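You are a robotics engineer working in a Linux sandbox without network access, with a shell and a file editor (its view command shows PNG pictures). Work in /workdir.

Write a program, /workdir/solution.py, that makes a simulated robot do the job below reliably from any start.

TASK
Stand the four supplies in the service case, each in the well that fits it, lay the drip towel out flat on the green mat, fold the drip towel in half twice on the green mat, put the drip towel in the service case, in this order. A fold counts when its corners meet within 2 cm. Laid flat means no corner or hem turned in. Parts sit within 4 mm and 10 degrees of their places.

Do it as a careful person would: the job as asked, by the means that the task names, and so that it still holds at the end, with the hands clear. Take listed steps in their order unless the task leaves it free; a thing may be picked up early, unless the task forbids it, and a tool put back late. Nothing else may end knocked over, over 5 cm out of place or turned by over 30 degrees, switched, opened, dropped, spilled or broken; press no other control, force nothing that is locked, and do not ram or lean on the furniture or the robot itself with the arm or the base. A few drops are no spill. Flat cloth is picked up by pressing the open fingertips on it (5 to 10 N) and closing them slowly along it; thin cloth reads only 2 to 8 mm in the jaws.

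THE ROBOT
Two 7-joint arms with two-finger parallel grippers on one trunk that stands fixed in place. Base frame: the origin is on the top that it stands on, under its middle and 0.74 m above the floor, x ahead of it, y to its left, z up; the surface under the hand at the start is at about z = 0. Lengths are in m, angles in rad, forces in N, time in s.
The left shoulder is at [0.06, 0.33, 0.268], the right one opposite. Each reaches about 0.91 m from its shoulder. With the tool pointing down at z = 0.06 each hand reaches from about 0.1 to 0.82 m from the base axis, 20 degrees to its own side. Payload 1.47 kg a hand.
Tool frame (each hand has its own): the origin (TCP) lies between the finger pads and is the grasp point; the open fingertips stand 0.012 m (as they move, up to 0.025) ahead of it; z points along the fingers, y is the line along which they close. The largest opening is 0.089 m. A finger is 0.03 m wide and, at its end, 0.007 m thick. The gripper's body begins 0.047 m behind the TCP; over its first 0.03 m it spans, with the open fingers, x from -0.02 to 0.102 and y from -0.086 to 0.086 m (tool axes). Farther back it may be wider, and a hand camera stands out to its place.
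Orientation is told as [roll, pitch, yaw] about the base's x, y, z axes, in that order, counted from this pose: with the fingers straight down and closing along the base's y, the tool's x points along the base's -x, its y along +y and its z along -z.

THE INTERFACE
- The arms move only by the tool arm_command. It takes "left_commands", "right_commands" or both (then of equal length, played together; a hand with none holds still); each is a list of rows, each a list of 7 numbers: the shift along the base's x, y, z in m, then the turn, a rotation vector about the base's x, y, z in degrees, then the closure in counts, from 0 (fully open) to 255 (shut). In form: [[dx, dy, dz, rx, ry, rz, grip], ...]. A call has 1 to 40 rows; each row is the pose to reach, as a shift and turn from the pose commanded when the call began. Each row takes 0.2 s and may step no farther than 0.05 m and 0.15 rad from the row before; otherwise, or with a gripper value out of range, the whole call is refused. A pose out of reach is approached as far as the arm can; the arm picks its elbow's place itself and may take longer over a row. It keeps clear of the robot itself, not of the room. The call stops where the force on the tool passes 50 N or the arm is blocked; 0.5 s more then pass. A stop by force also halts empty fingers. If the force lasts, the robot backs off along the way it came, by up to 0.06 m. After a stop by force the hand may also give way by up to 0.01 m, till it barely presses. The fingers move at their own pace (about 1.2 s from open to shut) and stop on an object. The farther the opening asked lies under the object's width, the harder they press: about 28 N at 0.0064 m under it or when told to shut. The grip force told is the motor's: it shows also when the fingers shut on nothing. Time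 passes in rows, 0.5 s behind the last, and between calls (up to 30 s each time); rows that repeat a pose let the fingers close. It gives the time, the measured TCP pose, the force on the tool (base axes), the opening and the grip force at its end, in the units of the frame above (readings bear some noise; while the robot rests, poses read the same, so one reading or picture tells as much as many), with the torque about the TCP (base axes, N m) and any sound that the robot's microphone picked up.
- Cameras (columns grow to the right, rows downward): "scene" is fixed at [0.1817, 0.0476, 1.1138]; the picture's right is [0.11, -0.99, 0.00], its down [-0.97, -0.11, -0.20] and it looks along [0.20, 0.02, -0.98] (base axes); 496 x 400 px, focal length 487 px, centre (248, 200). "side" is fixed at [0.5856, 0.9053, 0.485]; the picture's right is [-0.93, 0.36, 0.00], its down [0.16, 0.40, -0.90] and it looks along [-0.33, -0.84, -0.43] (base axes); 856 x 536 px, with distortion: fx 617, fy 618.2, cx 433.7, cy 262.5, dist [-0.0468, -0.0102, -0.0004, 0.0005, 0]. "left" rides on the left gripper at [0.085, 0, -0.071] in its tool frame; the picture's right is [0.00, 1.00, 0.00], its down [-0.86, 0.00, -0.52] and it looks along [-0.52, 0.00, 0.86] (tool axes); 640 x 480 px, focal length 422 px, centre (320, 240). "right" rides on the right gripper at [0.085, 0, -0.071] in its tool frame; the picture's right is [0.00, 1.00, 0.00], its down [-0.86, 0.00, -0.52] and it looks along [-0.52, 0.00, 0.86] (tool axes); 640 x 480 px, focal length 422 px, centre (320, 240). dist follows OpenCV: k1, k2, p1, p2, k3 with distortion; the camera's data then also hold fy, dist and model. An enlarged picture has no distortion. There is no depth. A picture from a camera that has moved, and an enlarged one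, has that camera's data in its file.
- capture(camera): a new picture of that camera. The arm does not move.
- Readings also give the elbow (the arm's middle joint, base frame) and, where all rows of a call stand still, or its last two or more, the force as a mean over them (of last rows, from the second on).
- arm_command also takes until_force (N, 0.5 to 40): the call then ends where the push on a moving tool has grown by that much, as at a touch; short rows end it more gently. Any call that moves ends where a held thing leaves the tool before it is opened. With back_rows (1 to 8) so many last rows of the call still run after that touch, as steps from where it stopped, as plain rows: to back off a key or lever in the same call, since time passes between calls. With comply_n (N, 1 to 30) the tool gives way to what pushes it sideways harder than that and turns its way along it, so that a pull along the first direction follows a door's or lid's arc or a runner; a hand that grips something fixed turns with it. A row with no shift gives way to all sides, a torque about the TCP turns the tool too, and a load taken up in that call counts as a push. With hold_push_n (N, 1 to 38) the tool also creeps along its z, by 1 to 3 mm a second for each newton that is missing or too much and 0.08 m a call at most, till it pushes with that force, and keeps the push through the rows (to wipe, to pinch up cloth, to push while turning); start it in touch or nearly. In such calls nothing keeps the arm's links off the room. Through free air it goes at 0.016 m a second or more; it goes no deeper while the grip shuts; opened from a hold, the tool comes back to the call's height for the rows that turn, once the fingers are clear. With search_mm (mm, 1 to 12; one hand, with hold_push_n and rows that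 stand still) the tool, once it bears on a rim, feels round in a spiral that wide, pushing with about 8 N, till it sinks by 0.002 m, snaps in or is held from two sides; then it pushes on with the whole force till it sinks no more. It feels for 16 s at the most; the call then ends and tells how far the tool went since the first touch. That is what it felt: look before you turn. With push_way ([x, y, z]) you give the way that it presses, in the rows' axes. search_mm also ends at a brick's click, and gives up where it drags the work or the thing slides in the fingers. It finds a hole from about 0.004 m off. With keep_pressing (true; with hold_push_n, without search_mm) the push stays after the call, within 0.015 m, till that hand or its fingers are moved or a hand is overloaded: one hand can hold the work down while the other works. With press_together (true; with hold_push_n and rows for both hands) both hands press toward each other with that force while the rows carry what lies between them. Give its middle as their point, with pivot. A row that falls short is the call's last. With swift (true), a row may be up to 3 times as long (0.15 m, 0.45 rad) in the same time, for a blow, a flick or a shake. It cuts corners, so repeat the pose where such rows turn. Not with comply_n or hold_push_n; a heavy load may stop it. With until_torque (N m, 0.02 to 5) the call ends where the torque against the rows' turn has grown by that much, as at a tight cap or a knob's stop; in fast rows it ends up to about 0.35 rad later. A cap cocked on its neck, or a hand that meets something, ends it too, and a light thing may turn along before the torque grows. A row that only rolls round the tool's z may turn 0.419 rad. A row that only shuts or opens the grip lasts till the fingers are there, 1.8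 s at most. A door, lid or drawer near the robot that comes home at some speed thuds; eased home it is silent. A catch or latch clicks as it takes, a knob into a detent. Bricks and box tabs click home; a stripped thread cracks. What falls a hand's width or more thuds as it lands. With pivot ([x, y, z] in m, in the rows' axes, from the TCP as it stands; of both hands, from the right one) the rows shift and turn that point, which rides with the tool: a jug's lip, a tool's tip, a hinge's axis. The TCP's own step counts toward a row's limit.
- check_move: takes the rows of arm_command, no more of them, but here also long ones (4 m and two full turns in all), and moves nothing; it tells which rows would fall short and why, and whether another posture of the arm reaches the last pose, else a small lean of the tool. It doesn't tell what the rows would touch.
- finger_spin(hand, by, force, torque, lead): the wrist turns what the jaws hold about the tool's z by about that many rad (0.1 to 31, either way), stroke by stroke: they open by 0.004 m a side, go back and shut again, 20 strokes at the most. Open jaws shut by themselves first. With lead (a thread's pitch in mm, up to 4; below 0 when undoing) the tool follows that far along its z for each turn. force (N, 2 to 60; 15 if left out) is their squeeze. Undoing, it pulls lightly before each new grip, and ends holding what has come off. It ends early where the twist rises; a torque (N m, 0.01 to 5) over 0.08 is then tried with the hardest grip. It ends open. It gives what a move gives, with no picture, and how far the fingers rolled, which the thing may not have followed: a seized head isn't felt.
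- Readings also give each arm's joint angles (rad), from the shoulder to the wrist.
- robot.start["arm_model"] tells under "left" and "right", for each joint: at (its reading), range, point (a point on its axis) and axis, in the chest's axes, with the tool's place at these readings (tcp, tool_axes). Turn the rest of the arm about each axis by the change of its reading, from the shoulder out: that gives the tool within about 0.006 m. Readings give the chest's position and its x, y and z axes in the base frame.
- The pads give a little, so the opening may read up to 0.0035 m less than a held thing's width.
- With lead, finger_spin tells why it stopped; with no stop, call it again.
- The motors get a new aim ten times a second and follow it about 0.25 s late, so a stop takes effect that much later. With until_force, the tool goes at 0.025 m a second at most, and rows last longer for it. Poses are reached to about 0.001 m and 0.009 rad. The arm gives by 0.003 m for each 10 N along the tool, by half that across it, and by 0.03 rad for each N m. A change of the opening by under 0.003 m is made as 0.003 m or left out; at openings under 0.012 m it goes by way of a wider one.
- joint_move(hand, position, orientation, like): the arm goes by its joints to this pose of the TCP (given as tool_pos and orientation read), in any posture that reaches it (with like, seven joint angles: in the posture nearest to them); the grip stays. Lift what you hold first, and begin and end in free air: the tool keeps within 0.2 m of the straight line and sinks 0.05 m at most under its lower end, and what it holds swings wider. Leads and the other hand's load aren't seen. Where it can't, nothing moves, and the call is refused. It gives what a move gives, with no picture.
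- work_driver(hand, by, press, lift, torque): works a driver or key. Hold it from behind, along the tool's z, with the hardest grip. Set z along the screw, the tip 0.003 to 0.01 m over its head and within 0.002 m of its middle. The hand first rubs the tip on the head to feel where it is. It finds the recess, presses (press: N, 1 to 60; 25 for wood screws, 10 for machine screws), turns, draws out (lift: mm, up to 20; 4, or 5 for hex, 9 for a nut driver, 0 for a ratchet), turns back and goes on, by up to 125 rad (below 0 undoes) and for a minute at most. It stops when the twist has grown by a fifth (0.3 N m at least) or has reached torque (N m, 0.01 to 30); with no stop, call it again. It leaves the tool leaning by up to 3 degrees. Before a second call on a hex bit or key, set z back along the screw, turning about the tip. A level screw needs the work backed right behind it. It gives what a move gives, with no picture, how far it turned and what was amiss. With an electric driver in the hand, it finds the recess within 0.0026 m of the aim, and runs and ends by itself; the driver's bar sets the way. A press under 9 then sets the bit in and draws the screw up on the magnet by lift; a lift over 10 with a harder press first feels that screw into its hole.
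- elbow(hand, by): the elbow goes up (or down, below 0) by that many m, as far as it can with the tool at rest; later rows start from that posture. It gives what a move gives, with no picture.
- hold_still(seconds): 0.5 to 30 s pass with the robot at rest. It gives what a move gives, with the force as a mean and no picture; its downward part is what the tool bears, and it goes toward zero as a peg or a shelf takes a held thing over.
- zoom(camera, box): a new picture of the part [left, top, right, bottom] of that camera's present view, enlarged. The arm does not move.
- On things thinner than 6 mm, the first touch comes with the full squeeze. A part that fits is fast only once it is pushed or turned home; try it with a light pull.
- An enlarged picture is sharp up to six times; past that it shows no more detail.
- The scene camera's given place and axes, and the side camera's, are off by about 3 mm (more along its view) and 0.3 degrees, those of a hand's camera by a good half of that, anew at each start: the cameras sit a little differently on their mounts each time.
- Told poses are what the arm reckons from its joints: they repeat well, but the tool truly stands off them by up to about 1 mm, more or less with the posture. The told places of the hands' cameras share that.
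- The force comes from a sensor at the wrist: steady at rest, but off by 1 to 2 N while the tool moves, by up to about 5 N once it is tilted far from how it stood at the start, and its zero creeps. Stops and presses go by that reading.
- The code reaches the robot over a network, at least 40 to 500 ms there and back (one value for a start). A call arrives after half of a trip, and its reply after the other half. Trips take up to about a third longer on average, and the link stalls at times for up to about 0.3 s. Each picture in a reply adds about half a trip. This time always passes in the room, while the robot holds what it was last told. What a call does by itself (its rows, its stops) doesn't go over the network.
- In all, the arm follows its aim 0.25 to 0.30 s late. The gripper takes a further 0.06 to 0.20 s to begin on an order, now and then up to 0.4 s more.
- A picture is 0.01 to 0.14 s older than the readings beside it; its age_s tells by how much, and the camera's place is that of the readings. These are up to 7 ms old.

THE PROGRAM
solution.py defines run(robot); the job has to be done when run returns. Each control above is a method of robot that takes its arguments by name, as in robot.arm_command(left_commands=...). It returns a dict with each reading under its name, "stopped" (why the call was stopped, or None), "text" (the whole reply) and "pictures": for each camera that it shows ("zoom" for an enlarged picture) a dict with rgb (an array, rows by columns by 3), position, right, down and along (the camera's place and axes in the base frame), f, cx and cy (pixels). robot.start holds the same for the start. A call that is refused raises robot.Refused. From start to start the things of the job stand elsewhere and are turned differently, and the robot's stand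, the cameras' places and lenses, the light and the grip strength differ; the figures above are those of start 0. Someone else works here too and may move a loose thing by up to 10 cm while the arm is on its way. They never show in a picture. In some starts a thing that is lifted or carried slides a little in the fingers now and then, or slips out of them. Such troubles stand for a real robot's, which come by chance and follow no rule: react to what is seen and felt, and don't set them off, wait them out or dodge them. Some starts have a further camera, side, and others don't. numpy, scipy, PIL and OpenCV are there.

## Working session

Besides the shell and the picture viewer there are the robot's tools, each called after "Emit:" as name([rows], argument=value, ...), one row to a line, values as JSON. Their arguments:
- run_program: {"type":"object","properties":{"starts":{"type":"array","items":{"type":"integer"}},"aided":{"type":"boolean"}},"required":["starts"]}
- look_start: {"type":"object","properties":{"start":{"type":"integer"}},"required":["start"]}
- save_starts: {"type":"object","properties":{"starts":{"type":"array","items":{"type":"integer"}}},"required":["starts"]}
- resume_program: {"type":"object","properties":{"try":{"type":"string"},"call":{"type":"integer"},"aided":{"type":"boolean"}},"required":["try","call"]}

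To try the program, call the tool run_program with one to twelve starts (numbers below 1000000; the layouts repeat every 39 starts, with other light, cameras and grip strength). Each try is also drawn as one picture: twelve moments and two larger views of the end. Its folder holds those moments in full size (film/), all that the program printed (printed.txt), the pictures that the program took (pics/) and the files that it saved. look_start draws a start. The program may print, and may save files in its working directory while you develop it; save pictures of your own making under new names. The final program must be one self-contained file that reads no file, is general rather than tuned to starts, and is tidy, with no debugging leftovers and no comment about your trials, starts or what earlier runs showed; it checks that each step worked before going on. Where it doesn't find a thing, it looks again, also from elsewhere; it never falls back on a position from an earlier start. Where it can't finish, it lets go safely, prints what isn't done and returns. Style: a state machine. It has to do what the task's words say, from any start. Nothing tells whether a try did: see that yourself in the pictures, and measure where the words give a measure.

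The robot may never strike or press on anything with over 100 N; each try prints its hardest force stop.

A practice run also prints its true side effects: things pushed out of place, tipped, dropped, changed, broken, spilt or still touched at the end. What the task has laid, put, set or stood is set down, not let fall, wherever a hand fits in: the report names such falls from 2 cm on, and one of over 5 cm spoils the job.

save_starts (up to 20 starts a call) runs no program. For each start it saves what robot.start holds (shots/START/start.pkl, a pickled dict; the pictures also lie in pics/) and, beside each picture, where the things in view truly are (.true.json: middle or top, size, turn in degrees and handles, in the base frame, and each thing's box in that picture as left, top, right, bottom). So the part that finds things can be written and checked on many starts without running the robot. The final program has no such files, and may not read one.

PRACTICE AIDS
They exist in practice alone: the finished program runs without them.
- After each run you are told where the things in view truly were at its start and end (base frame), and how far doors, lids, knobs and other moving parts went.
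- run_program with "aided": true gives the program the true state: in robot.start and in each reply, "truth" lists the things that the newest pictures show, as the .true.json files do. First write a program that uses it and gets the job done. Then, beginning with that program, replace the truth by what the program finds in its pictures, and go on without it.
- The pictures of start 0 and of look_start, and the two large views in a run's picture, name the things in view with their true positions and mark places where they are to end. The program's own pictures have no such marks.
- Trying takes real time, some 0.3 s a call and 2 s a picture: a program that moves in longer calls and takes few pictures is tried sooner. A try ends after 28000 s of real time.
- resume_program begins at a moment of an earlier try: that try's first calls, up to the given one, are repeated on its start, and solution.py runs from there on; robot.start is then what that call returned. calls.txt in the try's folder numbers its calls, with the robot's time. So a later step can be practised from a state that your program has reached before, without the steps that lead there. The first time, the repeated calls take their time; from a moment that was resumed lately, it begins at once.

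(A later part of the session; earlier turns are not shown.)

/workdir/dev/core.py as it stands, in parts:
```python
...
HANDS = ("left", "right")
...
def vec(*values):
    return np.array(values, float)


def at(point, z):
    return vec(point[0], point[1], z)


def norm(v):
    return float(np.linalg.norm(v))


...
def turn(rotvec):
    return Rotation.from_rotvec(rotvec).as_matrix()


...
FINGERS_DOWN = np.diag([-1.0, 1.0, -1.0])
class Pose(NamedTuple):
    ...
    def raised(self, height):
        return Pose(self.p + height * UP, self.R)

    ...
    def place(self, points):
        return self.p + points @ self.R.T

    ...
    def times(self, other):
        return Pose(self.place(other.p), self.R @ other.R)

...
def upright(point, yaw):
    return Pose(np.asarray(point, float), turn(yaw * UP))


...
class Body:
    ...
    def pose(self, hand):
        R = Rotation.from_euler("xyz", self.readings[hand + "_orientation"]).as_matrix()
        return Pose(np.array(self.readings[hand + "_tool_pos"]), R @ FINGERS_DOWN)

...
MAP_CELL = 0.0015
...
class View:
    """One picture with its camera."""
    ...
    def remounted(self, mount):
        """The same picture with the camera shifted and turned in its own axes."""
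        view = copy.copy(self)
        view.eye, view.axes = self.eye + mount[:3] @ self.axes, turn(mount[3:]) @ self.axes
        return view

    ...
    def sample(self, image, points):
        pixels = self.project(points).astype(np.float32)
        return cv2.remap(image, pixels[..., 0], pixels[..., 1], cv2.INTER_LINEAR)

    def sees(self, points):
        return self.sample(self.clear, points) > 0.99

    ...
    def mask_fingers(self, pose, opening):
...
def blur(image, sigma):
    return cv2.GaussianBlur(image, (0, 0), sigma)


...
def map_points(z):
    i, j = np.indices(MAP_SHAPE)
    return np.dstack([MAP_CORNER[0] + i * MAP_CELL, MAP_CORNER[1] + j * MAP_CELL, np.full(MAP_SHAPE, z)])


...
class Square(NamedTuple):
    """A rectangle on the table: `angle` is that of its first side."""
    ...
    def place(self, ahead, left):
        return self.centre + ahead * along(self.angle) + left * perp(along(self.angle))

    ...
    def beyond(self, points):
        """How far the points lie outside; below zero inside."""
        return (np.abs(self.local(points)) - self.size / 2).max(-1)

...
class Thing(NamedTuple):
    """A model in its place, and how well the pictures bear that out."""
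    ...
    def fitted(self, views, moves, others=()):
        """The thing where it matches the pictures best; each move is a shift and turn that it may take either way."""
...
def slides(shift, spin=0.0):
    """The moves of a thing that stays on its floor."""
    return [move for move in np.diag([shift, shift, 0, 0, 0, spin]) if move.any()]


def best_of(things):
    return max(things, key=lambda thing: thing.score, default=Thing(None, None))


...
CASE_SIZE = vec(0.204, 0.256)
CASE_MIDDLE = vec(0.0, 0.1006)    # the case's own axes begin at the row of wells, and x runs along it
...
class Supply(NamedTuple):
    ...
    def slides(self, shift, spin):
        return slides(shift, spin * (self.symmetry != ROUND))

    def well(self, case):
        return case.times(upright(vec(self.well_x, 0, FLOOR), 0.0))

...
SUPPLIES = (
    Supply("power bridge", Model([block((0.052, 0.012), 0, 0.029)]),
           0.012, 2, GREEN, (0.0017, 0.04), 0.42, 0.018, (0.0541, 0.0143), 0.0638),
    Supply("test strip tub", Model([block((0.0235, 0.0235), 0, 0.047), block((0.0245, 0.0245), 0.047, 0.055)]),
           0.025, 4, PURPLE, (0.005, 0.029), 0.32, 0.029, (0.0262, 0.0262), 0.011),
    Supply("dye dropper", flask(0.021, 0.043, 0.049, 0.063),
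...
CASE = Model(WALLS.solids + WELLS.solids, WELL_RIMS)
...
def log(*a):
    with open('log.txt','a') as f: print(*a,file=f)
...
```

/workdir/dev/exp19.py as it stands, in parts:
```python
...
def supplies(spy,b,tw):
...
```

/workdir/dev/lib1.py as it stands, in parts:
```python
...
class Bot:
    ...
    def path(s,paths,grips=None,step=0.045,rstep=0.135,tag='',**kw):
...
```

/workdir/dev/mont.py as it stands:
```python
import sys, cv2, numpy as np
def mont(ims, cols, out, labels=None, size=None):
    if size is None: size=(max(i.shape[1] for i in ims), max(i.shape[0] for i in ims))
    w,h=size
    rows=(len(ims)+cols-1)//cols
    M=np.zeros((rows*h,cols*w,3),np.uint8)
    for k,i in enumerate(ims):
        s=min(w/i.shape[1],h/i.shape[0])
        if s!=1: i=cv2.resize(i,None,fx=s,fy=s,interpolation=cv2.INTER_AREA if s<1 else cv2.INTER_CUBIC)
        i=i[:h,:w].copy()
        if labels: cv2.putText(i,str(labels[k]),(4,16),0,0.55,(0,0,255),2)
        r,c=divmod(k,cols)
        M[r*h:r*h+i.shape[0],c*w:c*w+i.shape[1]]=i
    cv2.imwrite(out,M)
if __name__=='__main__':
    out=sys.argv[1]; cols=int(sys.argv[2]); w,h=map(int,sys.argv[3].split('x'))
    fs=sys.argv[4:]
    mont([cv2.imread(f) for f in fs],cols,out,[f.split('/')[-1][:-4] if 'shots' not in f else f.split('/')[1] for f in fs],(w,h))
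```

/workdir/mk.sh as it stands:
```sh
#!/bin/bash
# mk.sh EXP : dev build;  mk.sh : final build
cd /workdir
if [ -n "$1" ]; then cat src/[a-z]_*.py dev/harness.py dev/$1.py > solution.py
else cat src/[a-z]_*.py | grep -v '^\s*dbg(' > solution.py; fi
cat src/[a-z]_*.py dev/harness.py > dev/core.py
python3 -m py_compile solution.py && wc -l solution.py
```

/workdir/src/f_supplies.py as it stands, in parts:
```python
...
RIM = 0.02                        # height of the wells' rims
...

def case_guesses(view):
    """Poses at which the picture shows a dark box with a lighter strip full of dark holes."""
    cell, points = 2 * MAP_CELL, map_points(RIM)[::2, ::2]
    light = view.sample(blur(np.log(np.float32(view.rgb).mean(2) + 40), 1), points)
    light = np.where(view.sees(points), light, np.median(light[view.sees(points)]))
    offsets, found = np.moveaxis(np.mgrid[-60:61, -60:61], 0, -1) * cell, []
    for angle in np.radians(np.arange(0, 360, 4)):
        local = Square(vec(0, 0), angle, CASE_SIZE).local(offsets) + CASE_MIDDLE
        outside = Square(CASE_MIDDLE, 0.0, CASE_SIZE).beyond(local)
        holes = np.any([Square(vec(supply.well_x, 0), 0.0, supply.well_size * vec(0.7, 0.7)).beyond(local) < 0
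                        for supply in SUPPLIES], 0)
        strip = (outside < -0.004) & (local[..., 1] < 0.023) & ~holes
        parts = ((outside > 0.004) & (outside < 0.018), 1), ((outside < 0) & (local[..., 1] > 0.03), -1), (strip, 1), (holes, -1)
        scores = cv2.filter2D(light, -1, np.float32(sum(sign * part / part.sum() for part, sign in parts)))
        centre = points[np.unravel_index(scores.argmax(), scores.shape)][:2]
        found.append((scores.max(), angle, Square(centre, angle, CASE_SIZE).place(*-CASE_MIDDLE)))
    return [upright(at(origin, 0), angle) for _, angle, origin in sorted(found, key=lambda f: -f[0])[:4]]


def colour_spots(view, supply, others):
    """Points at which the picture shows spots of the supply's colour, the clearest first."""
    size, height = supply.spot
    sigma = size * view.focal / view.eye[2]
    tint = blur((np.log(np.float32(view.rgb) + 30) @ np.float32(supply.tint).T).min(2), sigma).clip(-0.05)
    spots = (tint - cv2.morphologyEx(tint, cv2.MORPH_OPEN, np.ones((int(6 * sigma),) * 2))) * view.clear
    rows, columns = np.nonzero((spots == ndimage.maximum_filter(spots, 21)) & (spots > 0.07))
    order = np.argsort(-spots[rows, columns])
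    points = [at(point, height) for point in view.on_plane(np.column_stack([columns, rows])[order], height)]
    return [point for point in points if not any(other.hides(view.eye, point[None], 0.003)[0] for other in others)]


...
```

```bash
cd /workdir; cat > dev/sr.py <<'EOF'
import re,glob,sys,numpy as np
np.set_printoptions(precision=1,suppress=True,linewidth=200)
num=lambda s:np.array([float(x) for x in s.split()])
cnt={}
for f in sorted(glob.glob('runs/0[2-9]*/log.txt')):
    L=open(f).read().split('\n'); name=None
    for i,l in enumerate(L):
        if l.startswith('well look'): name=l.split('<')[0][10:].strip().split()[-1]; yaw=float(re.search(r' y(-?[\d.]+)',l).group(1)) if ' y' in l else 0
        if l.startswith('lowered'):
            z=float(l.split()[1]); c=cnt.setdefault(name,[0,0,[]]); c[0]+=1; c[1]+=z>0.004
            if z<0.004: c[2].append(z)
        if l.startswith('searched'):
            g=lambda s:re.search(r'\| l \[([^\]]*)\] \[([^\]]*)\]',s)
            a,b=g(L[i-3]),g(L[i-1])
            if not(a and b): continue
            d=num(l[l.index('[')+1:l.index(']')])*1000; o0,o1=num(a.group(2)),num(b.group(2))
            ty=o0[2]; ax=np.array([-np.cos(ty),-np.sin(ty)])
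            sup=[x for x in L[i:] if x.startswith('SUPPLIES')]
            m=re.search(name+r' (\S+)',sup[0]) if sup else None
            print(f[5:20],name,'low',L[i-2].split()[1],'d tool x,y,z',np.array([d[:2]@ax,d[:2]@[ax[1],-ax[0]],d[2]]),'pitch',o0[1],'dori',np.round(o1-o0,2)*100,m and m.group(1),L[i-1].split('STOP')[-1][29:60] if 'STOP' in L[i-1] else '')
for k,c in cnt.items(): print(k,c[:2],np.percentile(c[2],[0,10,50,90,100])*1000)
EOF
python3 dev/sr.py
```

```text
028_start0/log. None low 0.0161 d tool x,y,z [ 0.3 -1.  -0. ] pitch 0.75 dori [0. 1. 0.] None : it sank and bears again, or i
028_start0/log. None low 0.015 d tool x,y,z [-0.7 -1.2 -1. ] pitch -0.41 dori [ 0. -3.  0.] None : it sank and bears again, or i
028_start10/log None low 0.016 d tool x,y,z [-1.7 -1.1 -0. ] pitch -0.45 dori [-0. -1.  0.] None : it sank and bears again, or i
028_start10/log None low 0.0139 d tool x,y,z [0. 0. 0.] pitch 0.05 dori [0. 0. 0.] None 
028_start14/log None low 0.0139 d tool x,y,z [ 2.  4. 11.] pitch -0.45 dori [ 0.  1. -3.] None 
028_start14/log None low 0.014 d tool x,y,z [-4. -2. -2.] pitch -0.54 dori [-0.  0. -1.] None : it sank and bears again, or i
028_start14/log None low 0.0133 d tool x,y,z [-5.   1.1 -2. ] pitch -0.18 dori [0. 0. 0.] None : it sank and bears again, or i
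028_start17/log None low 0.0147 d tool x,y,z [-3.6 -0.6 -0. ] pitch -0.16 dori [ 0. -1.  1.] None : it sank and bears again, or i
028_start2/log. None low 0.0144 d tool x,y,z [ 3.9 -1.  -1. ] pitch 0.5 dori [0. 1. 0.] None : it sank and bears again, or i
028_start24/log None low 0.0164 d tool x,y,z [ 0.9 -2.   0. ] pitch 0.25 dori [-1.  0.  0.] None : it sank and bears again, or i
028_start24/log None low 0.0151 d tool x,y,z [ 0.  0. -0.] pitch 0.03 dori [0. 0. 0.] None : it sank and bears again, or i
028_start29/log None low 0.0158 d tool x,y,z [-0.5 -2.2 -0. ] pitch 0.75 dori [-1.  0.  0.] None : it sank and bears again, or i
028_start29/log None low 0.0167 d tool x,y,z [1.  4.4 1. ] pitch 0.74 dori [1. 2. 0.] None : it sank and bears again, or i
028_start29/log None low 0.0152 d tool x,y,z [-0.  -1.4  0. ] pitch -0.37 dori [ 0. -3.  0.] None : it sank and bears again, or i
028_start35/log None low 0.016 d tool x,y,z [-0.4 -0.9  0. ] pitch -0.44 dori [-0. -1. -1.] None : it sank and bears again, or i
028_start35/log None low 0.0157 d tool x,y,z [-2.2 -2.3 -0. ] pitch -0.42 dori [ 0. -1.  0.] None : it sank and bears again, or i
028_start38/log None low 0.0153 d tool x,y,z [-3.  1. -0.] pitch -0.43 dori [-1. -2.  1.] None : it sank and bears again, or i
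028_start38/log None low 0.0169 d tool x,y,z [1. 3. 1.] pitch 0.26 dori [0. 1. 0.] None : it sank and bears again, or i
028_start9/log. None low 0.022 d tool x,y,z [-1. -3. 18.] pitch 0.84 dori [ 0.  2. -1.] None 
028_start9/log. None low 0.0183 d tool x,y,z [ 0.  0. 17.] pitch 0.82 dori [-1.  0. -1.] None 
028_start9/log. None low 0.0229 d tool x,y,z [ 2. -1.  1.] pitch 0.75 dori [ 0. -1.  1.] None : it sank and bears again, or i
028_start9/log. None low 0.0135 d tool x,y,z [ 0.  0. -1.] pitch 0.74 dori [0. 1. 0.] None : it sank and bears again, or i
029_start12/log bridge low 0.016 d tool x,y,z [-3.1  0.8 -0. ] pitch 0.0 dori [0. 0. 0.] 1.6/4/0 : it sank and bears again, or i
029_start12/log tub low 0.0155 d tool x,y,z [-1.9 -1.1 -0. ] pitch 0.0 dori [-0. -0.  0.] 0.6/4/0 : it sank and bears again, or i
029_start24/log bridge low 0.0156 d tool x,y,z [ 0.  0. -1.] pitch 0.5 dori [ 0.  0. -1.] 0.2/4/0 
029_start29/log bridge low 0.0163 d tool x,y,z [-0.5  1.9  2. ] pitch 0.75 dori [-0. -1.  0.] 0.8/4/0 : it sank and bears again, or i
029_start4/log. bridge low 0.0164 d tool x,y,z [0. 0. 4.] pitch 0.75 dori [ 0. -1.  0.] 1.6/4/0 : it sank and bears again, or i
029_start9/log. bridge low 0.0154 d tool x,y,z [-1. -2. -1.] pitch 0.75 dori [-1.  1.  0.] 1.6/4/0 : it sank and bears again, or i
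038_start175610 dropper low 0.0143 d tool x,y,z [-0.9  0.4 -0. ] pitch -0.0 dori [0. 0. 2.] 0.8/4/0 
038_start329875 bridge low 0.0154 d tool x,y,z [-3.5 -0.9 -0. ] pitch -0.2 dori [ 0. -1.  1.] 1.1/4/0 : it sank and bears again, or i
038_start489037 dropper low 0.0145 d tool x,y,z [-1.  0. -0.] pitch -0.0 dori [1. 0. 0.] 1.4/4/0 
038_start578296 bridge low 0.0157 d tool x,y,z [ 2.2  0.  -0. ] pitch 0.75 dori [-1.  0.  0.] 1.0/4/0 : it sank and bears again, or i
038_start578296 tub low 0.0179 d tool x,y,z [-0.9 -0.5  2. ] pitch 0.5 dori [0. 0. 0.] 0.3/4/0 : it sank and bears again, or i
038_start637059 tub low 0.0156 d tool x,y,z [ 2.7 -1.6 -0. ] pitch 0.25 dori [0. 1. 0.] 0.5/4/0 : it sank and bears again, or i
038_start731309 bridge low 0.0159 d tool x,y,z [ 1. -1.  0.] pitch 0.0 dori [-0. -0.  0.] 1.3/4/0 : it sank and bears again, or i
038_start731309 dropper low 0.014 d tool x,y,z [ 0. -1. -0.] pitch 0.0 dori [0. 0. 0.] 1.7/4/0 : it sank and bears again, or i
041_start333845 tub low 0.0157 d tool x,y,z [-1. -1. -0.] pitch -0.0 dori [0. 0. 1.] 0.6/4/0 
041_start392713 bridge low 0.0153 d tool x,y,z [0. 4. 2.] pitch -0.0 dori [ 0. -2.  0.] 1.3/4/0 : it sank and bears again, or i
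041_start401247 bridge low 0.0159 d tool x,y,z [ 2.  3. -0.] pitch -0.0 dori [0. 0. 0.] 0.4/4/0 : it sank and bears again, or i
041_start401247 tub low 0.0163 d tool x,y,z [3. 2. 1.] pitch -0.0 dori [0. 0. 0.] 1.1/4/0 : it sank and bears again, or i
041_start463557 bridge low 0.0157 d tool x,y,z [ 1.  4. -0.] pitch 0.0 dori [ 0. -0.  0.] 1.4/4/0 : it sank and bears again, or i
041_start463557 tub low 0.0157 d tool x,y,z [-2.  3. -0.] pitch 0.0 dori [ 1. -0.  1.] 2.0/4/0 : it sank and bears again, or i
041_start529139 bridge low 0.0158 d tool x,y,z [-1.6 -2.3 -0. ] pitch 0.25 dori [-1. -1.  0.] 0.5/4/0 : it sank and bears again, or i
041_start531812 bridge low 0.0151 d tool x,y,z [ 1.  4. -0.] pitch 0.0 dori [ 0. -0.  0.] 1.3/4/0 : it sank and bears again, or i
041_start531812 tub low 0.016 d tool x,y,z [ 1. -1. -0.] pitch 0.0 dori [-1. -1. -1.] 0.6/4/0 
041_start745776 bridge low 0.023 d tool x,y,z [-3.6  0.4 15. ] pitch 0.5 dori [0. 0. 0.] 140.2/4/0 : it sank and bears again, or i
041_start745776 dropper low 0.0139 d tool x,y,z [-0.9 -0.5 -0. ] pitch -0.0 dori [ 0.  0. -1.] 0.9/4/0 : it sank and bears again, or i
041_start920957 bridge low 0.0158 d tool x,y,z [-0.  4. -0.] pitch 0.0 dori [0. 0. 0.] 1.3/4/0 : it sank and bears again, or i
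041_start920957 dropper low 0.0144 d tool x,y,z [-1. -1. -0.] pitch 0.0 dori [-0. -0.  2.] 0.7/4/0 
041_start973978 dropper low 0.014 d tool x,y,z [-0.  -1.4 -0. ] pitch 0.0 dori [-1. -0. -2.] 2.0/4/0 
042_start217321 bridge low 0.0159 d tool x,y,z [-3.6  0.6 -0. ] pitch -0.45 dori [ 0. -1.  1.] 1.0/4/0 : it sank and bears again, or i
042_start324273 bridge low 0.0161 d tool x,y,z [ 0.  0. -0.] pitch 0.75 dori [-1.  0. -1.] 0.7/4/0 : it sank and bears again, or i
042_start390472 bridge low 0.0157 d tool x,y,z [-2.7  0.8 -1. ] pitch -0.44 dori [ 0. -2.  0.] 1.8/4/0 : it sank and bears again, or i
042_start390472 bottle low 0.0088 d tool x,y,z [-0.5 -0.9  8. ] pitch 0.0 dori [ 1. -0.  0.] 144.0/4/0 
042_start70974/ bridge low 0.0154 d tool x,y,z [-1.   0.2 -0. ] pitch -0.44 dori [ 0. -3.  0.] 0.6/4/0 : it sank and bears again, or i
042_start70974/ bottle low 0.0137 d tool x,y,z [ 0.  0. -0.] pitch -0.0 dori [ 0. -1.  1.] 0.8/4/0 
042_start903810 bridge low 0.0162 d tool x,y,z [-0.6 -0.8  0. ] pitch 0.5 dori [ 1.  0. -1.] 1.1/4/0 
042_start903810 dropper low 0.0147 d tool x,y,z [-0.6 -1.3  0. ] pitch -0.0 dori [1. 0. 0.] 1.9/4/0 : it sank and bears again, or i
043_start179784 tub low 0.0156 d tool x,y,z [0.2 1.  0. ] pitch -0.45 dori [0. 1. 0.] 1.1/4/0 : it sank and bears again, or i
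043_start282234 bridge low 0.0153 d tool x,y,z [ 0.  0. -1.] pitch -0.0 dori [0. 0. 0.] 2.3/4/0 
043_start349946 tub low 0.0177 d tool x,y,z [-2.  0.  2.] pitch 0.26 dori [ 0. -1.  1.] 1.2/4/0 : it sank and bears again, or i
043_start446570 tub low 0.015 d tool x,y,z [-0.  1. -1.] pitch -0.0 dori [-0.  0.  0.] 1.1/4/0 : it sank and bears again, or i
043_start689817 tub low 0.0164 d tool x,y,z [3.2 3.8 0. ] pitch 0.25 dori [0. 0. 1.] 0.9/4/0 : it sank and bears again, or i
043_start689817 dropper low 0.014 d tool x,y,z [0. 0. 0.] pitch 0.0 dori [ 0. -0.  1.] 1.5/4/0 
043_start747335 bridge low 0.0153 d tool x,y,z [-2.8  1.5  2. ] pitch -0.45 dori [ 0. 11. -2.] 2.2/4/18 : it sank and bears again, or i
043_start747335 tub low 0.0157 d tool x,y,z [ 0.7 -0.7 -0. ] pitch 0.24 dori [-0.  2.  1.] 0.7/4/0 : it sank and bears again, or i
043_start828803 tub low 0.0161 d tool x,y,z [-2.  1.  0.] pitch -0.19 dori [ 0. -1.  1.] 1.2/4/0 : it sank and bears again, or i
043_start898339 bridge low 0.0184 d tool x,y,z [0. 0. 2.] pitch -0.45 dori [0. 1. 1.] 1.1/4/0 : it sank and bears again, or i
043_start898339 tub low 0.0155 d tool x,y,z [ 1.3  1.5 -1. ] pitch 0.24 dori [0. 2. 0.] 0.2/4/0 : it sank and bears again, or i
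043_start947609 bridge low 0.0158 d tool x,y,z [-2.4 -3.5 -0. ] pitch 0.25 dori [-0.  0.  0.] 1.0/4/0 : it sank and bears again, or i
043_start947609 tub low 0.0157 d tool x,y,z [ 2.2 -0.6  0. ] pitch 0.25 dori [0. 1. 0.] 1.3/4/0 : it sank and bears again, or i
None [51, 22] [-5.1 -2.1 -0.1  1.   3.5]
bridge [61, 24] [-0.7 -0.5 -0.2  0.3  2.3]
tub [60, 15] [-0.8 -0.4  0.   0.9  2.5]
dropper [60, 8] [-1.1 -0.8 -0.2  0.4  0.7]
bottle [61, 2] [-1.1 -0.4  0.   0.5  2.9]
```

```bash
cd /workdir; cat dev/cs.py; ls runs/043_start747335 | head -40; ./mk.sh exp22
```

```text
import sys,glob,re,json,random
sys.path.insert(0,'/workdir/dev')
from core import *
def load(f,mounts):
    d=json.load(open(f[:-4]+'.json')); d['rgb']=cv2.imread(f)[...,::-1]; v=View(d).remounted(mounts[0]); r=d['read']
    v.mask_fingers(Pose(np.array(r['left_tool_pos']),Rotation.from_euler('xyz',r['left_orientation']).as_matrix()@FINGERS_DOWN),r['left_width']); return v,d['truth']
WHOLE=Model(CASE.solids,[ring(s.well_size,RIM,(s.well_x,0)) for s in SUPPLIES])
for d in sorted(glob.glob('/workdir/runs/04[12]_start*/')):
    x=np.array(re.search(r'calib \[([^\]]*)\]',open(d+'log.txt').read())[1].split(),float); out=[]
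    fs=sorted(glob.glob(d+'*survey_l.png')); fs=[fs[0],fs[-1]]+sorted(glob.glob(d+'*stow_l.png'))[:4:2]+sorted(glob.glob(d+'*confirm_l.png'))[:1]
    for f in fs:
        v,T=load(f,x[5:].reshape(2,6)); T={t['name']:t for t in T[::-1]}; c=T.get('service case')
        if not c or 'centre' not in c: continue
        sq=Square(np.array(c['centre'][:2]),np.radians(c['yaw']),CASE_SIZE); C=upright(at(sq.place(*-CASE_MIDDLE),0),sq.angle)
        oth=[Thing(s.model,s.well(C)) for s in SUPPLIES] if f!=fs[0] else []
        a=Thing(WHOLE,C).fitted([v],slides(0.004,0.03),oth); b=fit_case(v,C,0.004,0.03,oth)
        flip=upright(at(sq.place(*CASE_MIDDLE),0),sq.angle+np.pi)
        w=[Thing(WHOLE,P).fitted([v],slides(0.004,0.03),oth).score for P in (flip,C.shifted(C.R@vec(0.03,0,0)),C.shifted(C.R@vec(0,0.03,0)),C.shifted(C.R@vec(0.02,0.02,0)))]
        out.append('%.0f(%.0f) e%.1f wr %.0f/%.0f'%(100*a.score,100*b.score,1000*norm(a.pose.p-C.p),100*w[0],100*max(w[1:])))
    print(d[-7:-1],' | '.join(out),flush=True)
calls.txt
film
film.png
log.txt
o01draw.png
o02spread.png
o03spread.png
o04spread.png
o05spread.png
o06spread.png
o07spread.png
o08fold.png
o09fold2.png
o10stow.png
o11draw.png
o12draw.png
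o13draw.png
o14spread.png
o15spread.png
o16spread.png
o17fold.png
o18fold2.png
pics
printed.txt
solution.py
x001_cal_s.json
x001_cal_s.png
x002_cal_l.json
x002_cal_l.png
x003_cal_r.json
x003_cal_r.png
x004_cal_l.json
x004_cal_l.png
x005_cal_l.json
x005_cal_l.png
x006_cal_r.json
x006_cal_r.png
x007_cal_r.json
x007_cal_r.png
x008_survey_l.json
2184 solution.py
```

```bash
cd /workdir; cat > dev/ld.py <<'EOF'
import sys,glob,re,json,random
sys.path.insert(0,'/workdir/dev')
from core import *
def mounts_of(d):
    x=np.array(re.search(r'calib \[([^\]]*)\]',open(d+'/log.txt').read())[1].split(),float); return x[5:].reshape(2,6),Square(x[:2],x[2],x[3:5])
def load(f,mounts):
    d=json.load(open(f[:-4]+'.json')); d['rgb']=cv2.imread(f)[...,::-1]; h='left' if f[-5]=='l' else 'right'; v=View(d).remounted(mounts[HANDS.index(h)]); r=d['read']
    v.mask_fingers(Pose(np.array(r[h+'_tool_pos']),Rotation.from_euler('xyz',r[h+'_orientation']).as_matrix()@FINGERS_DOWN),r[h+'_width']); return v,{t['name']:t for t in (d['truth'] or [])[::-1]}
def case_pose(c):
    sq=Square(np.array(c['centre'][:2]),np.radians(c['yaw']),CASE_SIZE); return upright(at(sq.place(*-CASE_MIDDLE),0),sq.angle)
EOF
cat > dev/se.py <<'EOF'
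from ld import *
for d in sorted(glob.glob('/workdir/runs/04[123]_start*/')):
    m,_=mounts_of(d); out=[]
    fs=sorted(glob.glob(d+'*survey_l.png'))[-1:]+sorted(glob.glob(d+'*stow_l.png'))[:1]
    for f in fs:
        v,T=load(f,m); c=T.get('service case')
        if not c or 'centre' not in c: continue
        C=case_pose(c); oth=[Thing(s.model,s.well(C)) for s in SUPPLIES]
        C=Thing(CASE,C).fitted([v],slides(0.004,0.03),oth).pose; oth=[Thing(s.model,s.well(C)) for s in SUPPLIES]
        for k,s in enumerate(SUPPLIES):
            o=[Thing(CASE,C)]+oth[:k]+oth[k+1:]
            a=oth[k].fitted([v],s.slides(0.002,0.03),o)
            alts=[a.pose.raised(0.016)]
            if k==0: alts+=[a.pose.times(Pose(vec(0,0,0.008),turn(vec(0,t,0)))) for t in(0.314,-0.314)]
            w=[Thing(s.model,P).fitted([v],s.slides(0.002,0.03),o).score for P in alts]
            out.append('%.0f/%s'%(100*a.score,','.join('%.0f'%(100*x) for x in w)))
        out.append('|')
    print(d[-7:-1],*out,flush=True)
EOF
cd dev; time python3 se.py
```

```text
251166 65/56,56,54 59/47 69/66 61/55 | 66/57,58,55 61/48 72/69 63/57 |
333845 63/49,51,47 54/48 66/61 60/53 | 64/53,50,45 54/46 67/63 60/54 |
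392713 65/51,53,52 55/47 69/65 62/57 |
401247 67/55,55,53 56/47 71/68 66/60 | 68/57,55,56 57/47 72/68 65/60 |
463557 66/51,52,50 55/49 69/65 62/55 | 67/54,55,50 56/50 71/67 64/59 |
525917 63/52,54,55 67/66 71/68 64/61 | 61/51,52,53 67/64 67/65 62/59 |
529139 62/51,53,49 65/58 71/67 65/65 | 63/51,54,46 64/61 72/68 66/65 |
531812 66/52,53,47 58/51 69/65 62/56 | 65/52,51,46 55/46 68/64 61/55 |
745776 58/49,56,47 50/48 69/67 62/61 | 57/51,52,53 50/45 68/66 62/61 |
777552 60/52,29,34 60/46 19/19 0/0 |
920957 63/52,51,48 54/53 68/63 60/54 | 62/51,49,44 52/49 67/61 59/53 |
973978 64/57,59,56 68/67 73/70 67/63 |
150072 64/48,32,32 61/45 64/43 62/40 | 66/49,32,33 62/46 65/45 62/40 |
169979 63/51,56,49 61/57 73/71 67/65 |
181302 63/46,45,44 63/54 69/63 64/56 | 64/48,49,43 65/56 71/65 65/56 |
217321 66/54,31,29 63/46 66/44 60/42 |
324273 0/0,0,0 48/37 62/52 59/51 | 61/37,42,45 52/39 63/56 60/53 |
351946 0/0,0,0 50/38 68/61 63/55 | 65/43,46,46 55/39 68/60 65/59 |
390472 55/33,35,45 58/45 70/63 65/57 |
t70974 59/54,58,59 61/49 67/64 68/66 | 65/50,54,62 60/49 68/65 67/65 |
735965 58/43,27,31 61/42 59/43 58/34 | 60/34,42,40 0/0 24/23 58/46 |
793640 57/42,29,28 53/37 58/41 56/38 | 59/43,32,31 55/40 0/0 0/0 |
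856153 59/51,56,57 56/42 66/62 63/59 | 59/52,57,59 57/45 68/64 65/62 |
903810 69/56,58,49 64/58 77/74 71/69 | 68/57,57,40 64/60 75/73 69/67 |
179784 62/56,60,62 64/55 72/68 69/68 | 67/53,59,66 65/57 72/69 70/69 |
282234 67/46,42,40 65/54 70/64 66/58 | 66/47,46,42 65/55 69/62 65/56 |
349946 61/53,32,30 63/49 64/47 59/41 | 61/52,32,30 61/47 62/45 56/45 |
446570 65/58,60,58 68/67 72/70 64/59 | 61/61,59,58 67/66 71/69 63/59 |
663555 58/50,31,32 59/44 0/0 0/0 | 58/51,30,31 60/45 60/43 56/36 |
689817 58/48,54,37 55/50 68/65 62/61 | 59/50,55,38 55/51 71/67 65/64 |
747335 62/57,61,39 61/52 75/74 69/67 | 62/57,61,57 60/52 75/74 68/66 |
790955 58/44,26,29 63/43 63/41 61/37 | 63/38,38,44 0/0 46/25 62/50 |
804766 61/50,55,48 54/53 71/69 64/63 | 61/50,54,48 53/52 72/69 65/64 |
828803 58/45,47,28 50/44 60/53 61/43 | 63/54,36,33 65/53 65/48 62/45 |
898339 70/57,33,31 65/47 67/48 65/45 | 70/57,35,31 64/46 67/47 63/44 |
947609 63/54,55,45 66/59 72/67 67/65 | 61/52,55,47 68/61 71/67 67/65 |
real	0m30.805s
user	0m36.023s
sys	0m1.936s
```

```bash
cd /workdir; cat > dev/cm.py <<'EOF'
import json,glob,sys
for d in sorted(glob.glob(f'runs/{sys.argv[1]}_start*/')):
    last=None; out=[]
    for f in sorted(glob.glob(d+'x*.json')):
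        j=json.load(open(f)); c=[t for t in (j['truth'] or []) if t['name']=='service case' and 'centre' in t]
        if c:
            p=(c[0]['centre'][:2],c[0]['yaw'])
            if last is None or max(abs(p[0][0]-last[0][0]),abs(p[0][1]-last[0][1]))>0.0045 or abs(p[1]-last[1])>2.5: out.append(f"{f.split('/')[-1][:-5]}(prev {prev if last else ''}) {p}"); last=p
            prev=f.split('/')[-1][:-5]
    print(d[5:-1],*out,sep='\n   ')
EOF
python3 dev/cm.py 043; python3 dev/cm.py 042 | grep -B2 prev.x
```

```text
043_start179784
   x001_cal_s(prev ) ([0.285, 0.353], 167.0)
043_start282234
   x001_cal_s(prev ) ([0.39, 0.356], 177.0)
043_start349946
   x001_cal_s(prev ) ([0.326, 0.441], -90.0)
043_start446570
   x001_cal_s(prev ) ([0.305, 0.39], 90.0)
043_start663555
   x001_cal_s(prev ) ([0.326, 0.342], -89.0)
043_start689817
   x001_cal_s(prev ) ([0.309, 0.315], 140.0)
043_start747335
   x001_cal_s(prev ) ([0.305, 0.227], 133.0)
   x046_watch_l(prev x045_watch_r) ([0.306, 0.222], 133.0)
043_start790955
   x001_cal_s(prev ) ([0.317, 0.314], -115.0)
043_start804766
   x001_cal_s(prev ) ([0.297, 0.148], 117.0)
043_start828803
   x001_cal_s(prev ) ([0.342, 0.387], -90.0)
   x054_watch_l(prev x053_watch_r) ([0.362, 0.389], -90.0)
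   x058_watch_l(prev x057_watch_r) ([0.383, 0.389], -89.0)
043_start898339
   x001_cal_s(prev ) ([0.306, 0.233], -42.0)
043_start947609
   x001_cal_s(prev ) ([0.266, 0.156], 101.0)
   x014_survey_l(prev x013_stand_l) ([0.261, 0.153], 101.0)
   x040_watch_l(prev x039_watch_r) ([0.235, 0.15], 100.0)
```

```bash
cd /workdir; awk '/x052_/,/x059_/' runs/043_start828803/log.txt | grep -v "^fills\|^enter\|hold_ \|joint " | cut -c1-260 | head -70; python3 dev/mont.py dev/m0.png 3 520x390 runs/043_start828803/o1[0-9]draw.png
```

```text
  #358 x052_watch_l
  #359 x053_watch_r
towel 0.27 top 0.024 z [5, 11, 6, 5] d [8, 17, 3, 11, 14, 15] [[290, 314], [295, 320], [298, 303], [296, 305]]
area 0.266 [0.164 0.168] off 0.250
uv [[-80, -75], [-75, -70], [-73, -87], [-75, -85]]
STATE FLATTEN
act draw [[0.3, 0.358]]
  #362 [957.8/2121] arm_c4  | l [0.3   0.358 0.054] [-0.   -0.01 -1.52] F=[-0.6 -1.5 -0.7] w=0.0436 g=0.0 q=[-1.4  0.8  1.7  2.7  2.  -0.9 -0.4]  
  #363 [960.0/2125] arm_c5 {'until_force': 8.0} | l [0.3   0.358 0.036] [-0.   -0.01 -1.52] F=[ 0.2 -1.8  0.1] w=0.0436 g=0.1 q=[-1.4  0.8  1.6  2.7  2.  -0.9 -0.4] STOP stopped in row 5 (left hand): the force on the tool changed by as much as was asked; the c
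  #364 [962.9/2136] arm_c6 {'hold_push_n': 7.0} | l [0.3   0.358 0.031] [ 0.   -0.01 -1.52] F=[-0.2 -1.1 -0.6] w=0.0 g=21.6 q=[-1.4  0.8  1.6  2.7  2.  -0.9 -0.4]  
  #365 [964.3/2139] arm_c2  | l [0.3   0.359 0.075] [ 0.   -0.01 -1.52] F=[-0.6 -1.1 -1. ] w=0.0 g=22.1 q=[-1.5  0.8  1.7  2.6  2.1 -1.  -0.5]  
pinched ['left']
SETBACK the towel is not in the fingers
  #366 [965.6/2141] arm_c2  | l [0.3   0.359 0.046] [-0.   -0.01 -1.52] F=[-0.5 -1.  -0.9] w=0.0 g=21.7 q=[-1.4  0.8  1.6  2.7  2.  -0.9 -0.4]  
  #367 [967.3/2143] arm_c1  | l [0.3   0.359 0.047] [ 0.   -0.01 -1.52] F=[-0.3 -1.2 -0.9] w=0.0248 g=0.0 q=[-1.4  0.8  1.6  2.7  2.  -0.9 -0.4]  
  #368 [969.7/2145] arm_c7  | l [0.3   0.359 0.17 ] [ 0.   -0.01 -1.52] F=[-0.1 -1.7 -1.1] w=0.0248 g=0.2 q=[-1.6  0.9  2.   2.5  2.3 -1.3 -0.6]  
STATE INSPECT
  #371 [979.7/2155] arm_c1  | l [0.393 0.17  0.39 ] [0.09 0.83 1.64] F=[-0.5 -0.6 -0.9] w=0.0888 g=0.1 q=[-0.8  1.4  2.4  1.8  2.3 -1.5  2.9] | r [ 0.393 -0.28   0.391] [-0.11  1.   -1.66] F=[0.6 0.4 0.1] w=0.0888 g=0.1 q=[-1.1 -0.4  0.5  2.1  1.   2.  -2.1]  
  #373 x054_watch_l
  #374 x055_watch_r
  #379 x056_watch_l
  #380 x057_watch_r
towel 0.27 top 0.024 z [5, 11, 6, 5] d [6, 17, 3, 11, 14, 14] [[310, 316], [314, 321], [319, 305], [317, 307]]
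area 0.263 [0.165 0.168] off 0.251
uv [[-82, -73], [-78, -68], [-74, -85], [-76, -83]]
STATE FLATTEN
act draw [[0.321, 0.36]]
  #384 [1013.1/2203] arm_c4  | l [0.321 0.361 0.053] [-0.   -0.01 -1.56] F=[-0.4 -1.5 -0.7] w=0.0444 g=0.1 q=[-1.4  0.9  1.6  2.6  2.  -1.  -0.4]  
  #385 [1015.3/2207] arm_c5 {'until_force': 8.0} | l [0.321 0.361 0.036] [-0.   -0.01 -1.56] F=[-0.7 -1.4 -0.3] w=0.0444 g=0.2 q=[-1.3  0.9  1.5  2.6  1.9 -1.  -0.4] STOP stopped in row 5 (left hand): the force on the tool changed by as much as was asked; the 
  #386 [1018.3/2218] arm_c6 {'hold_push_n': 7.0} | l [0.32  0.361 0.036] [-0.01 -0.01 -1.56] F=[-4.1 -1.3  8.7] w=0.0 g=21.9 q=[-1.3  0.9  1.5  2.6  1.9 -1.  -0.4]  
  #387 [1019.6/2221] arm_c2  | l [0.321 0.361 0.072] [ 0.   -0.01 -1.56] F=[-0.4 -1.2 -1.1] w=0.0 g=23.1 q=[-1.4  0.9  1.7  2.6  2.  -1.1 -0.5]  
pinched ['left']
SETBACK the towel is not in the fingers
  #388 [1020.9/2223] arm_c2  | l [0.321 0.361 0.046] [ 0.01 -0.02 -1.56] F=[ 0.  -1.  -0.9] w=0.0 g=22.6 q=[-1.4  0.9  1.6  2.6  2.  -1.  -0.4]  
  #389 [1022.7/2225] arm_c1  | l [0.321 0.361 0.046] [ 0.01 -0.02 -1.56] F=[-0.4 -0.9 -0.8] w=0.0248 g=0.1 q=[-1.4  0.9  1.6  2.6  2.  -1.  -0.4]  
  #390 [1025.0/2228] arm_c7  | l [0.321 0.361 0.17 ] [ 0.01 -0.02 -1.56] F=[-0.2 -1.3 -1. ] w=0.0248 g=0.1 q=[-1.5  0.9  2.   2.5  2.3 -1.3 -0.6]  
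STATE INSPECT
  #393 [1033.3/2238] arm_c1  | l [0.394 0.251 0.391] [0.11 1.   1.66] F=[-0.7 -0.9 -1. ] w=0.0888 g=0.0 q=[-1.3  1.1  2.   1.8  2.9 -1.3  2.3] | r [ 0.394 -0.279  0.391] [-0.1   1.   -1.66] F=[0.5 0.3 0.2] w=0.0888 g=0.1 q=[-1.1 -0.4  0.5  2.1  1.   2.  -2.1] 
  #395 x058_watch_l
  #396 x059_watch_r
```

View /workdir/dev/m0.png

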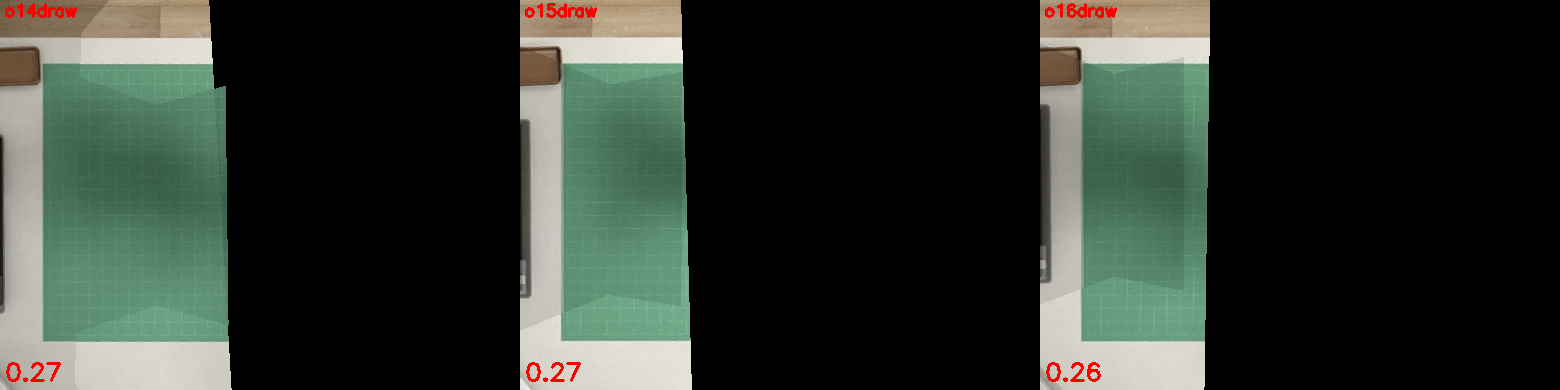

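```bash
cd /workdir; grep -n -E "^(case|STATE|SETBACK|act)|x0[0-9]+_(stow|confirm)" runs/043_start947609/log.txt | tail -50 | cut -c1-150 | paste - - | column -t -s$'\t' | cut -c1-200; ls runs/043_start947609/x*stow_l.png | head -20; python3 dev/mont.py dev/m0.png 3 520x390 $(ls runs/043_start947609/x*stow_l.png | sed -n 2,7p)
```

```text
runs/043_start947609/x035_stow_l.png
runs/043_start947609/x060_stow_l.png
runs/043_start947609/x061_stow_l.png
runs/043_start947609/x062_stow_l.png
runs/043_start947609/x063_stow_l.png
runs/043_start947609/x064_stow_l.png
runs/043_start947609/x067_stow_l.png
runs/043_start947609/x068_stow_l.png
runs/043_start947609/x069_stow_l.png
runs/043_start947609/x070_stow_l.png
runs/043_start947609/x071_stow_l.png
runs/043_start947609/x074_stow_l.png
runs/043_start947609/x075_stow_l.png
runs/043_start947609/x076_stow_l.png
runs/043_start947609/x077_stow_l.png
runs/043_start947609/x078_stow_l.pngbash: column: command not found
```

View /workdir/dev/m0.png

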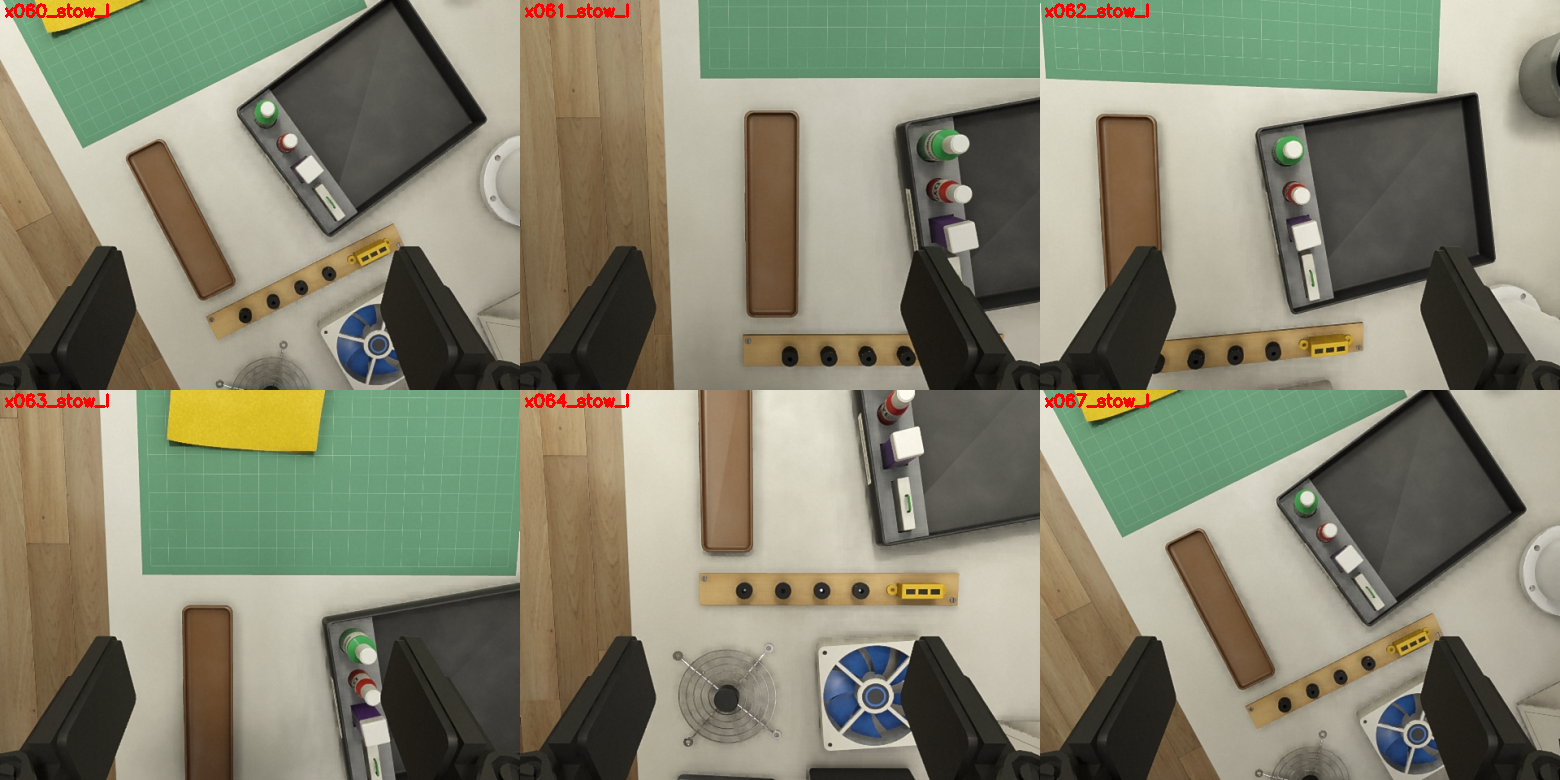

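```bash
cd /workdir; python3 - <<'EOF'
import re
p='src/f_supplies.py'; s=open(p).read()
old=s[s.index('def case_guesses(view):'):s.index('def colour_spots')]
new='''def case_guesses(view, waiting):
    """Poses at which the picture shows a dark box with a lighter strip, and dark holes for the waiting supplies."""
    cell, points = 2 * MAP_CELL, map_points(RIM)[::2, ::2]
    light = view.sample(blur(np.log(np.float32(view.rgb).mean(2) + 40), 1), points)
    light = np.where(view.sees(points), light, np.median(light[view.sees(points)]))
    offsets, found = np.moveaxis(np.mgrid[-60:61, -60:61], 0, -1) * cell, []
    for angle in np.radians(np.arange(0, 360, 4)):
        local = Square(vec(0, 0), angle, CASE_SIZE).local(offsets) + CASE_MIDDLE
        outside = Square(CASE_MIDDLE, 0.0, CASE_SIZE).beyond(local)
        holes = np.any([outside > 1] + [Square(vec(supply.well_x, 0), 0.0, supply.well_size * vec(0.7, 0.7)).beyond(local) < 0
                                        for supply in waiting], 0)
        parts = (((outside > 0.004) & (outside < 0.018), 1.0), ((outside < 0) & (local[..., 1] > 0.03), -1.0),
                 ((outside < -0.004) & (local[..., 1] < 0.023) & ~holes, 0.3 + 0.7 * holes.any()), (holes, -1.0),
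                 ((np.abs(outside + 0.003) < 0.003) & (local[..., 1] < 0.023), -0.3 * ~holes.any()))
        scores = cv2.filter2D(light, -1, np.float32(sum(weight * part / max(part.sum(), 1) for part, weight in parts)))
        centre = points[np.unravel_index(scores.argmax(), scores.shape)][:2]
        found.append((scores.max(), angle, Square(centre, angle, CASE_SIZE).place(*-CASE_MIDDLE)))
    return [upright(at(origin, 0), angle) for _, angle, origin in sorted(found, key=lambda f: -f[0])[:4]]


'''
s=s.replace(old,new); open(p,'w').write(s)
EOF
./mk.sh exp22; cat > dev/cg.py <<'EOF'
from ld import *
n=ok=0
for d in sorted(glob.glob('/workdir/runs/04[23]_start*/')):
    m,_=mounts_of(d); out=[]
    fs=sorted(glob.glob(d+'*survey_l.png'))[1:]+sorted(glob.glob(d+'*stow_l.png'))[:2]+sorted(glob.glob(d+'*confirm_l.png'))[:1]
    for f in fs:
        v,T=load(f,m); c=T.get('service case')
        if not c or 'centre' not in c: continue
        C=case_pose(c)
        wait=[s for s in SUPPLIES if s.name not in T or norm(s.well(C).p[:2]-T[s.name]['centre'][:2])>0.01]
        if len(wait)==4: continue
        G=case_guesses(v,wait)
        F=best_of(Thing(CASE,g).fitted([v],slides(0.008,0.06),[Thing(s.model,s.well(g)) for s in SUPPLIES if s not in wait]) for g in G)
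        e=1000*norm(F.pose.p-C.p); out.append('%d:%.0f/e%.0f'%(len(wait),100*F.score,e)); n+=1; ok+=e<3
    print(d[-7:-1],*out,flush=True)
print(ok,n)
EOF
cd dev; time python3 cg.py
```

```text
2185 solution.py
150072 3:61/e1 2:59/e1 1:61/e1 0:58/e1 0:60/e1 0:59/e1
169979 3:67/e1 2:66/e2 1:10/e268 0:61/e1
181302 3:64/e1 2:64/e1 1:16/e153 0:60/e1 0:63/e0 0:62/e1
217321 3:62/e2 2:60/e2 1:19/e193 0:60/e2
324273 3:56/e1 3:21/e159 2:56/e1 2:12/e236 1:11/e166 0:51/e1 0:54/e1 0:53/e1
351946 3:61/e0 2:61/e0 1:22/e179 0:55/e1 0:58/e0 0:61/e1
390472 3:64/e1 2:63/e1 1:16/e187 1:61/e0 0:61/e1
t70974 3:65/e0 2:66/e0 1:18/e182 0:64/e0 0:64/e1 0:48/e202
735965 3:59/e1 2:59/e2 1:8/e110 0:52/e1 0:29/e179 0:55/e1 0:55/e1 0:29/e179
793640 3:60/e3 3:28/e154 2:60/e3 1:23/e175 0:56/e2 0:58/e3 0:54/e2
856153 3:64/e1 2:64/e1 1:15/e186 0:60/e1 0:62/e2 0:61/e1 0:57/e1
903810 3:68/e0 2:67/e0 2:67/e0 1:9/e251 0:66/e1 0:65/e1 0:64/e1
179784 3:72/e2 2:71/e0 1:20/e180 0:69/e0 0:70/e0 0:67/e0
282234 3:62/e0 2:61/e0 1:15/e154 0:60/e0 0:60/e1 0:58/e1 0:60/e1
349946 3:61/e1 2:61/e1 1:17/e154 0:59/e1 0:57/e1 0:57/e1 0:57/e1
446570 3:68/e1 3:58/e1 2:65/e2 2:57/e1 1:12/e310 0:64/e1 0:62/e1 0:65/e2
663555 3:29/e184 2:24/e155 1:18/e148 0:55/e1 0:57/e0 0:56/e0
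689817 3:62/e2 3:53/e2 2:62/e2 2:52/e2 1:11/e288 0:58/e2 0:58/e2 0:59/e2 0:56/e2
747335 3:66/e0 2:65/e0 1:9/e278 0:63/e1 0:63/e1 0:60/e1
790955 3:16/e218 2:21/e162 2:57/e0 1:10/e227 1:11/e91 0:36/e1 0:53/e1 0:55/e2 0:55/e2
804766 3:62/e0 2:63/e0 1:12/e245 0:60/e0 0:61/e0 0:61/e0
828803 3:60/e0 2:60/e1 1:18/e237 0:56/e1 0:60/e0 0:56/e1 0:43/e202
898339 3:66/e1 2:66/e1 1:22/e191 0:65/e1 0:63/e1 0:63/e1
947609 3:66/e1 2:66/e1 1:19/e242 0:65/e1 0:65/e2 0:63/e1 0:63/e1
121 158
real	4m21.507s
user	4m54.695s
sys	0m13.883s
```

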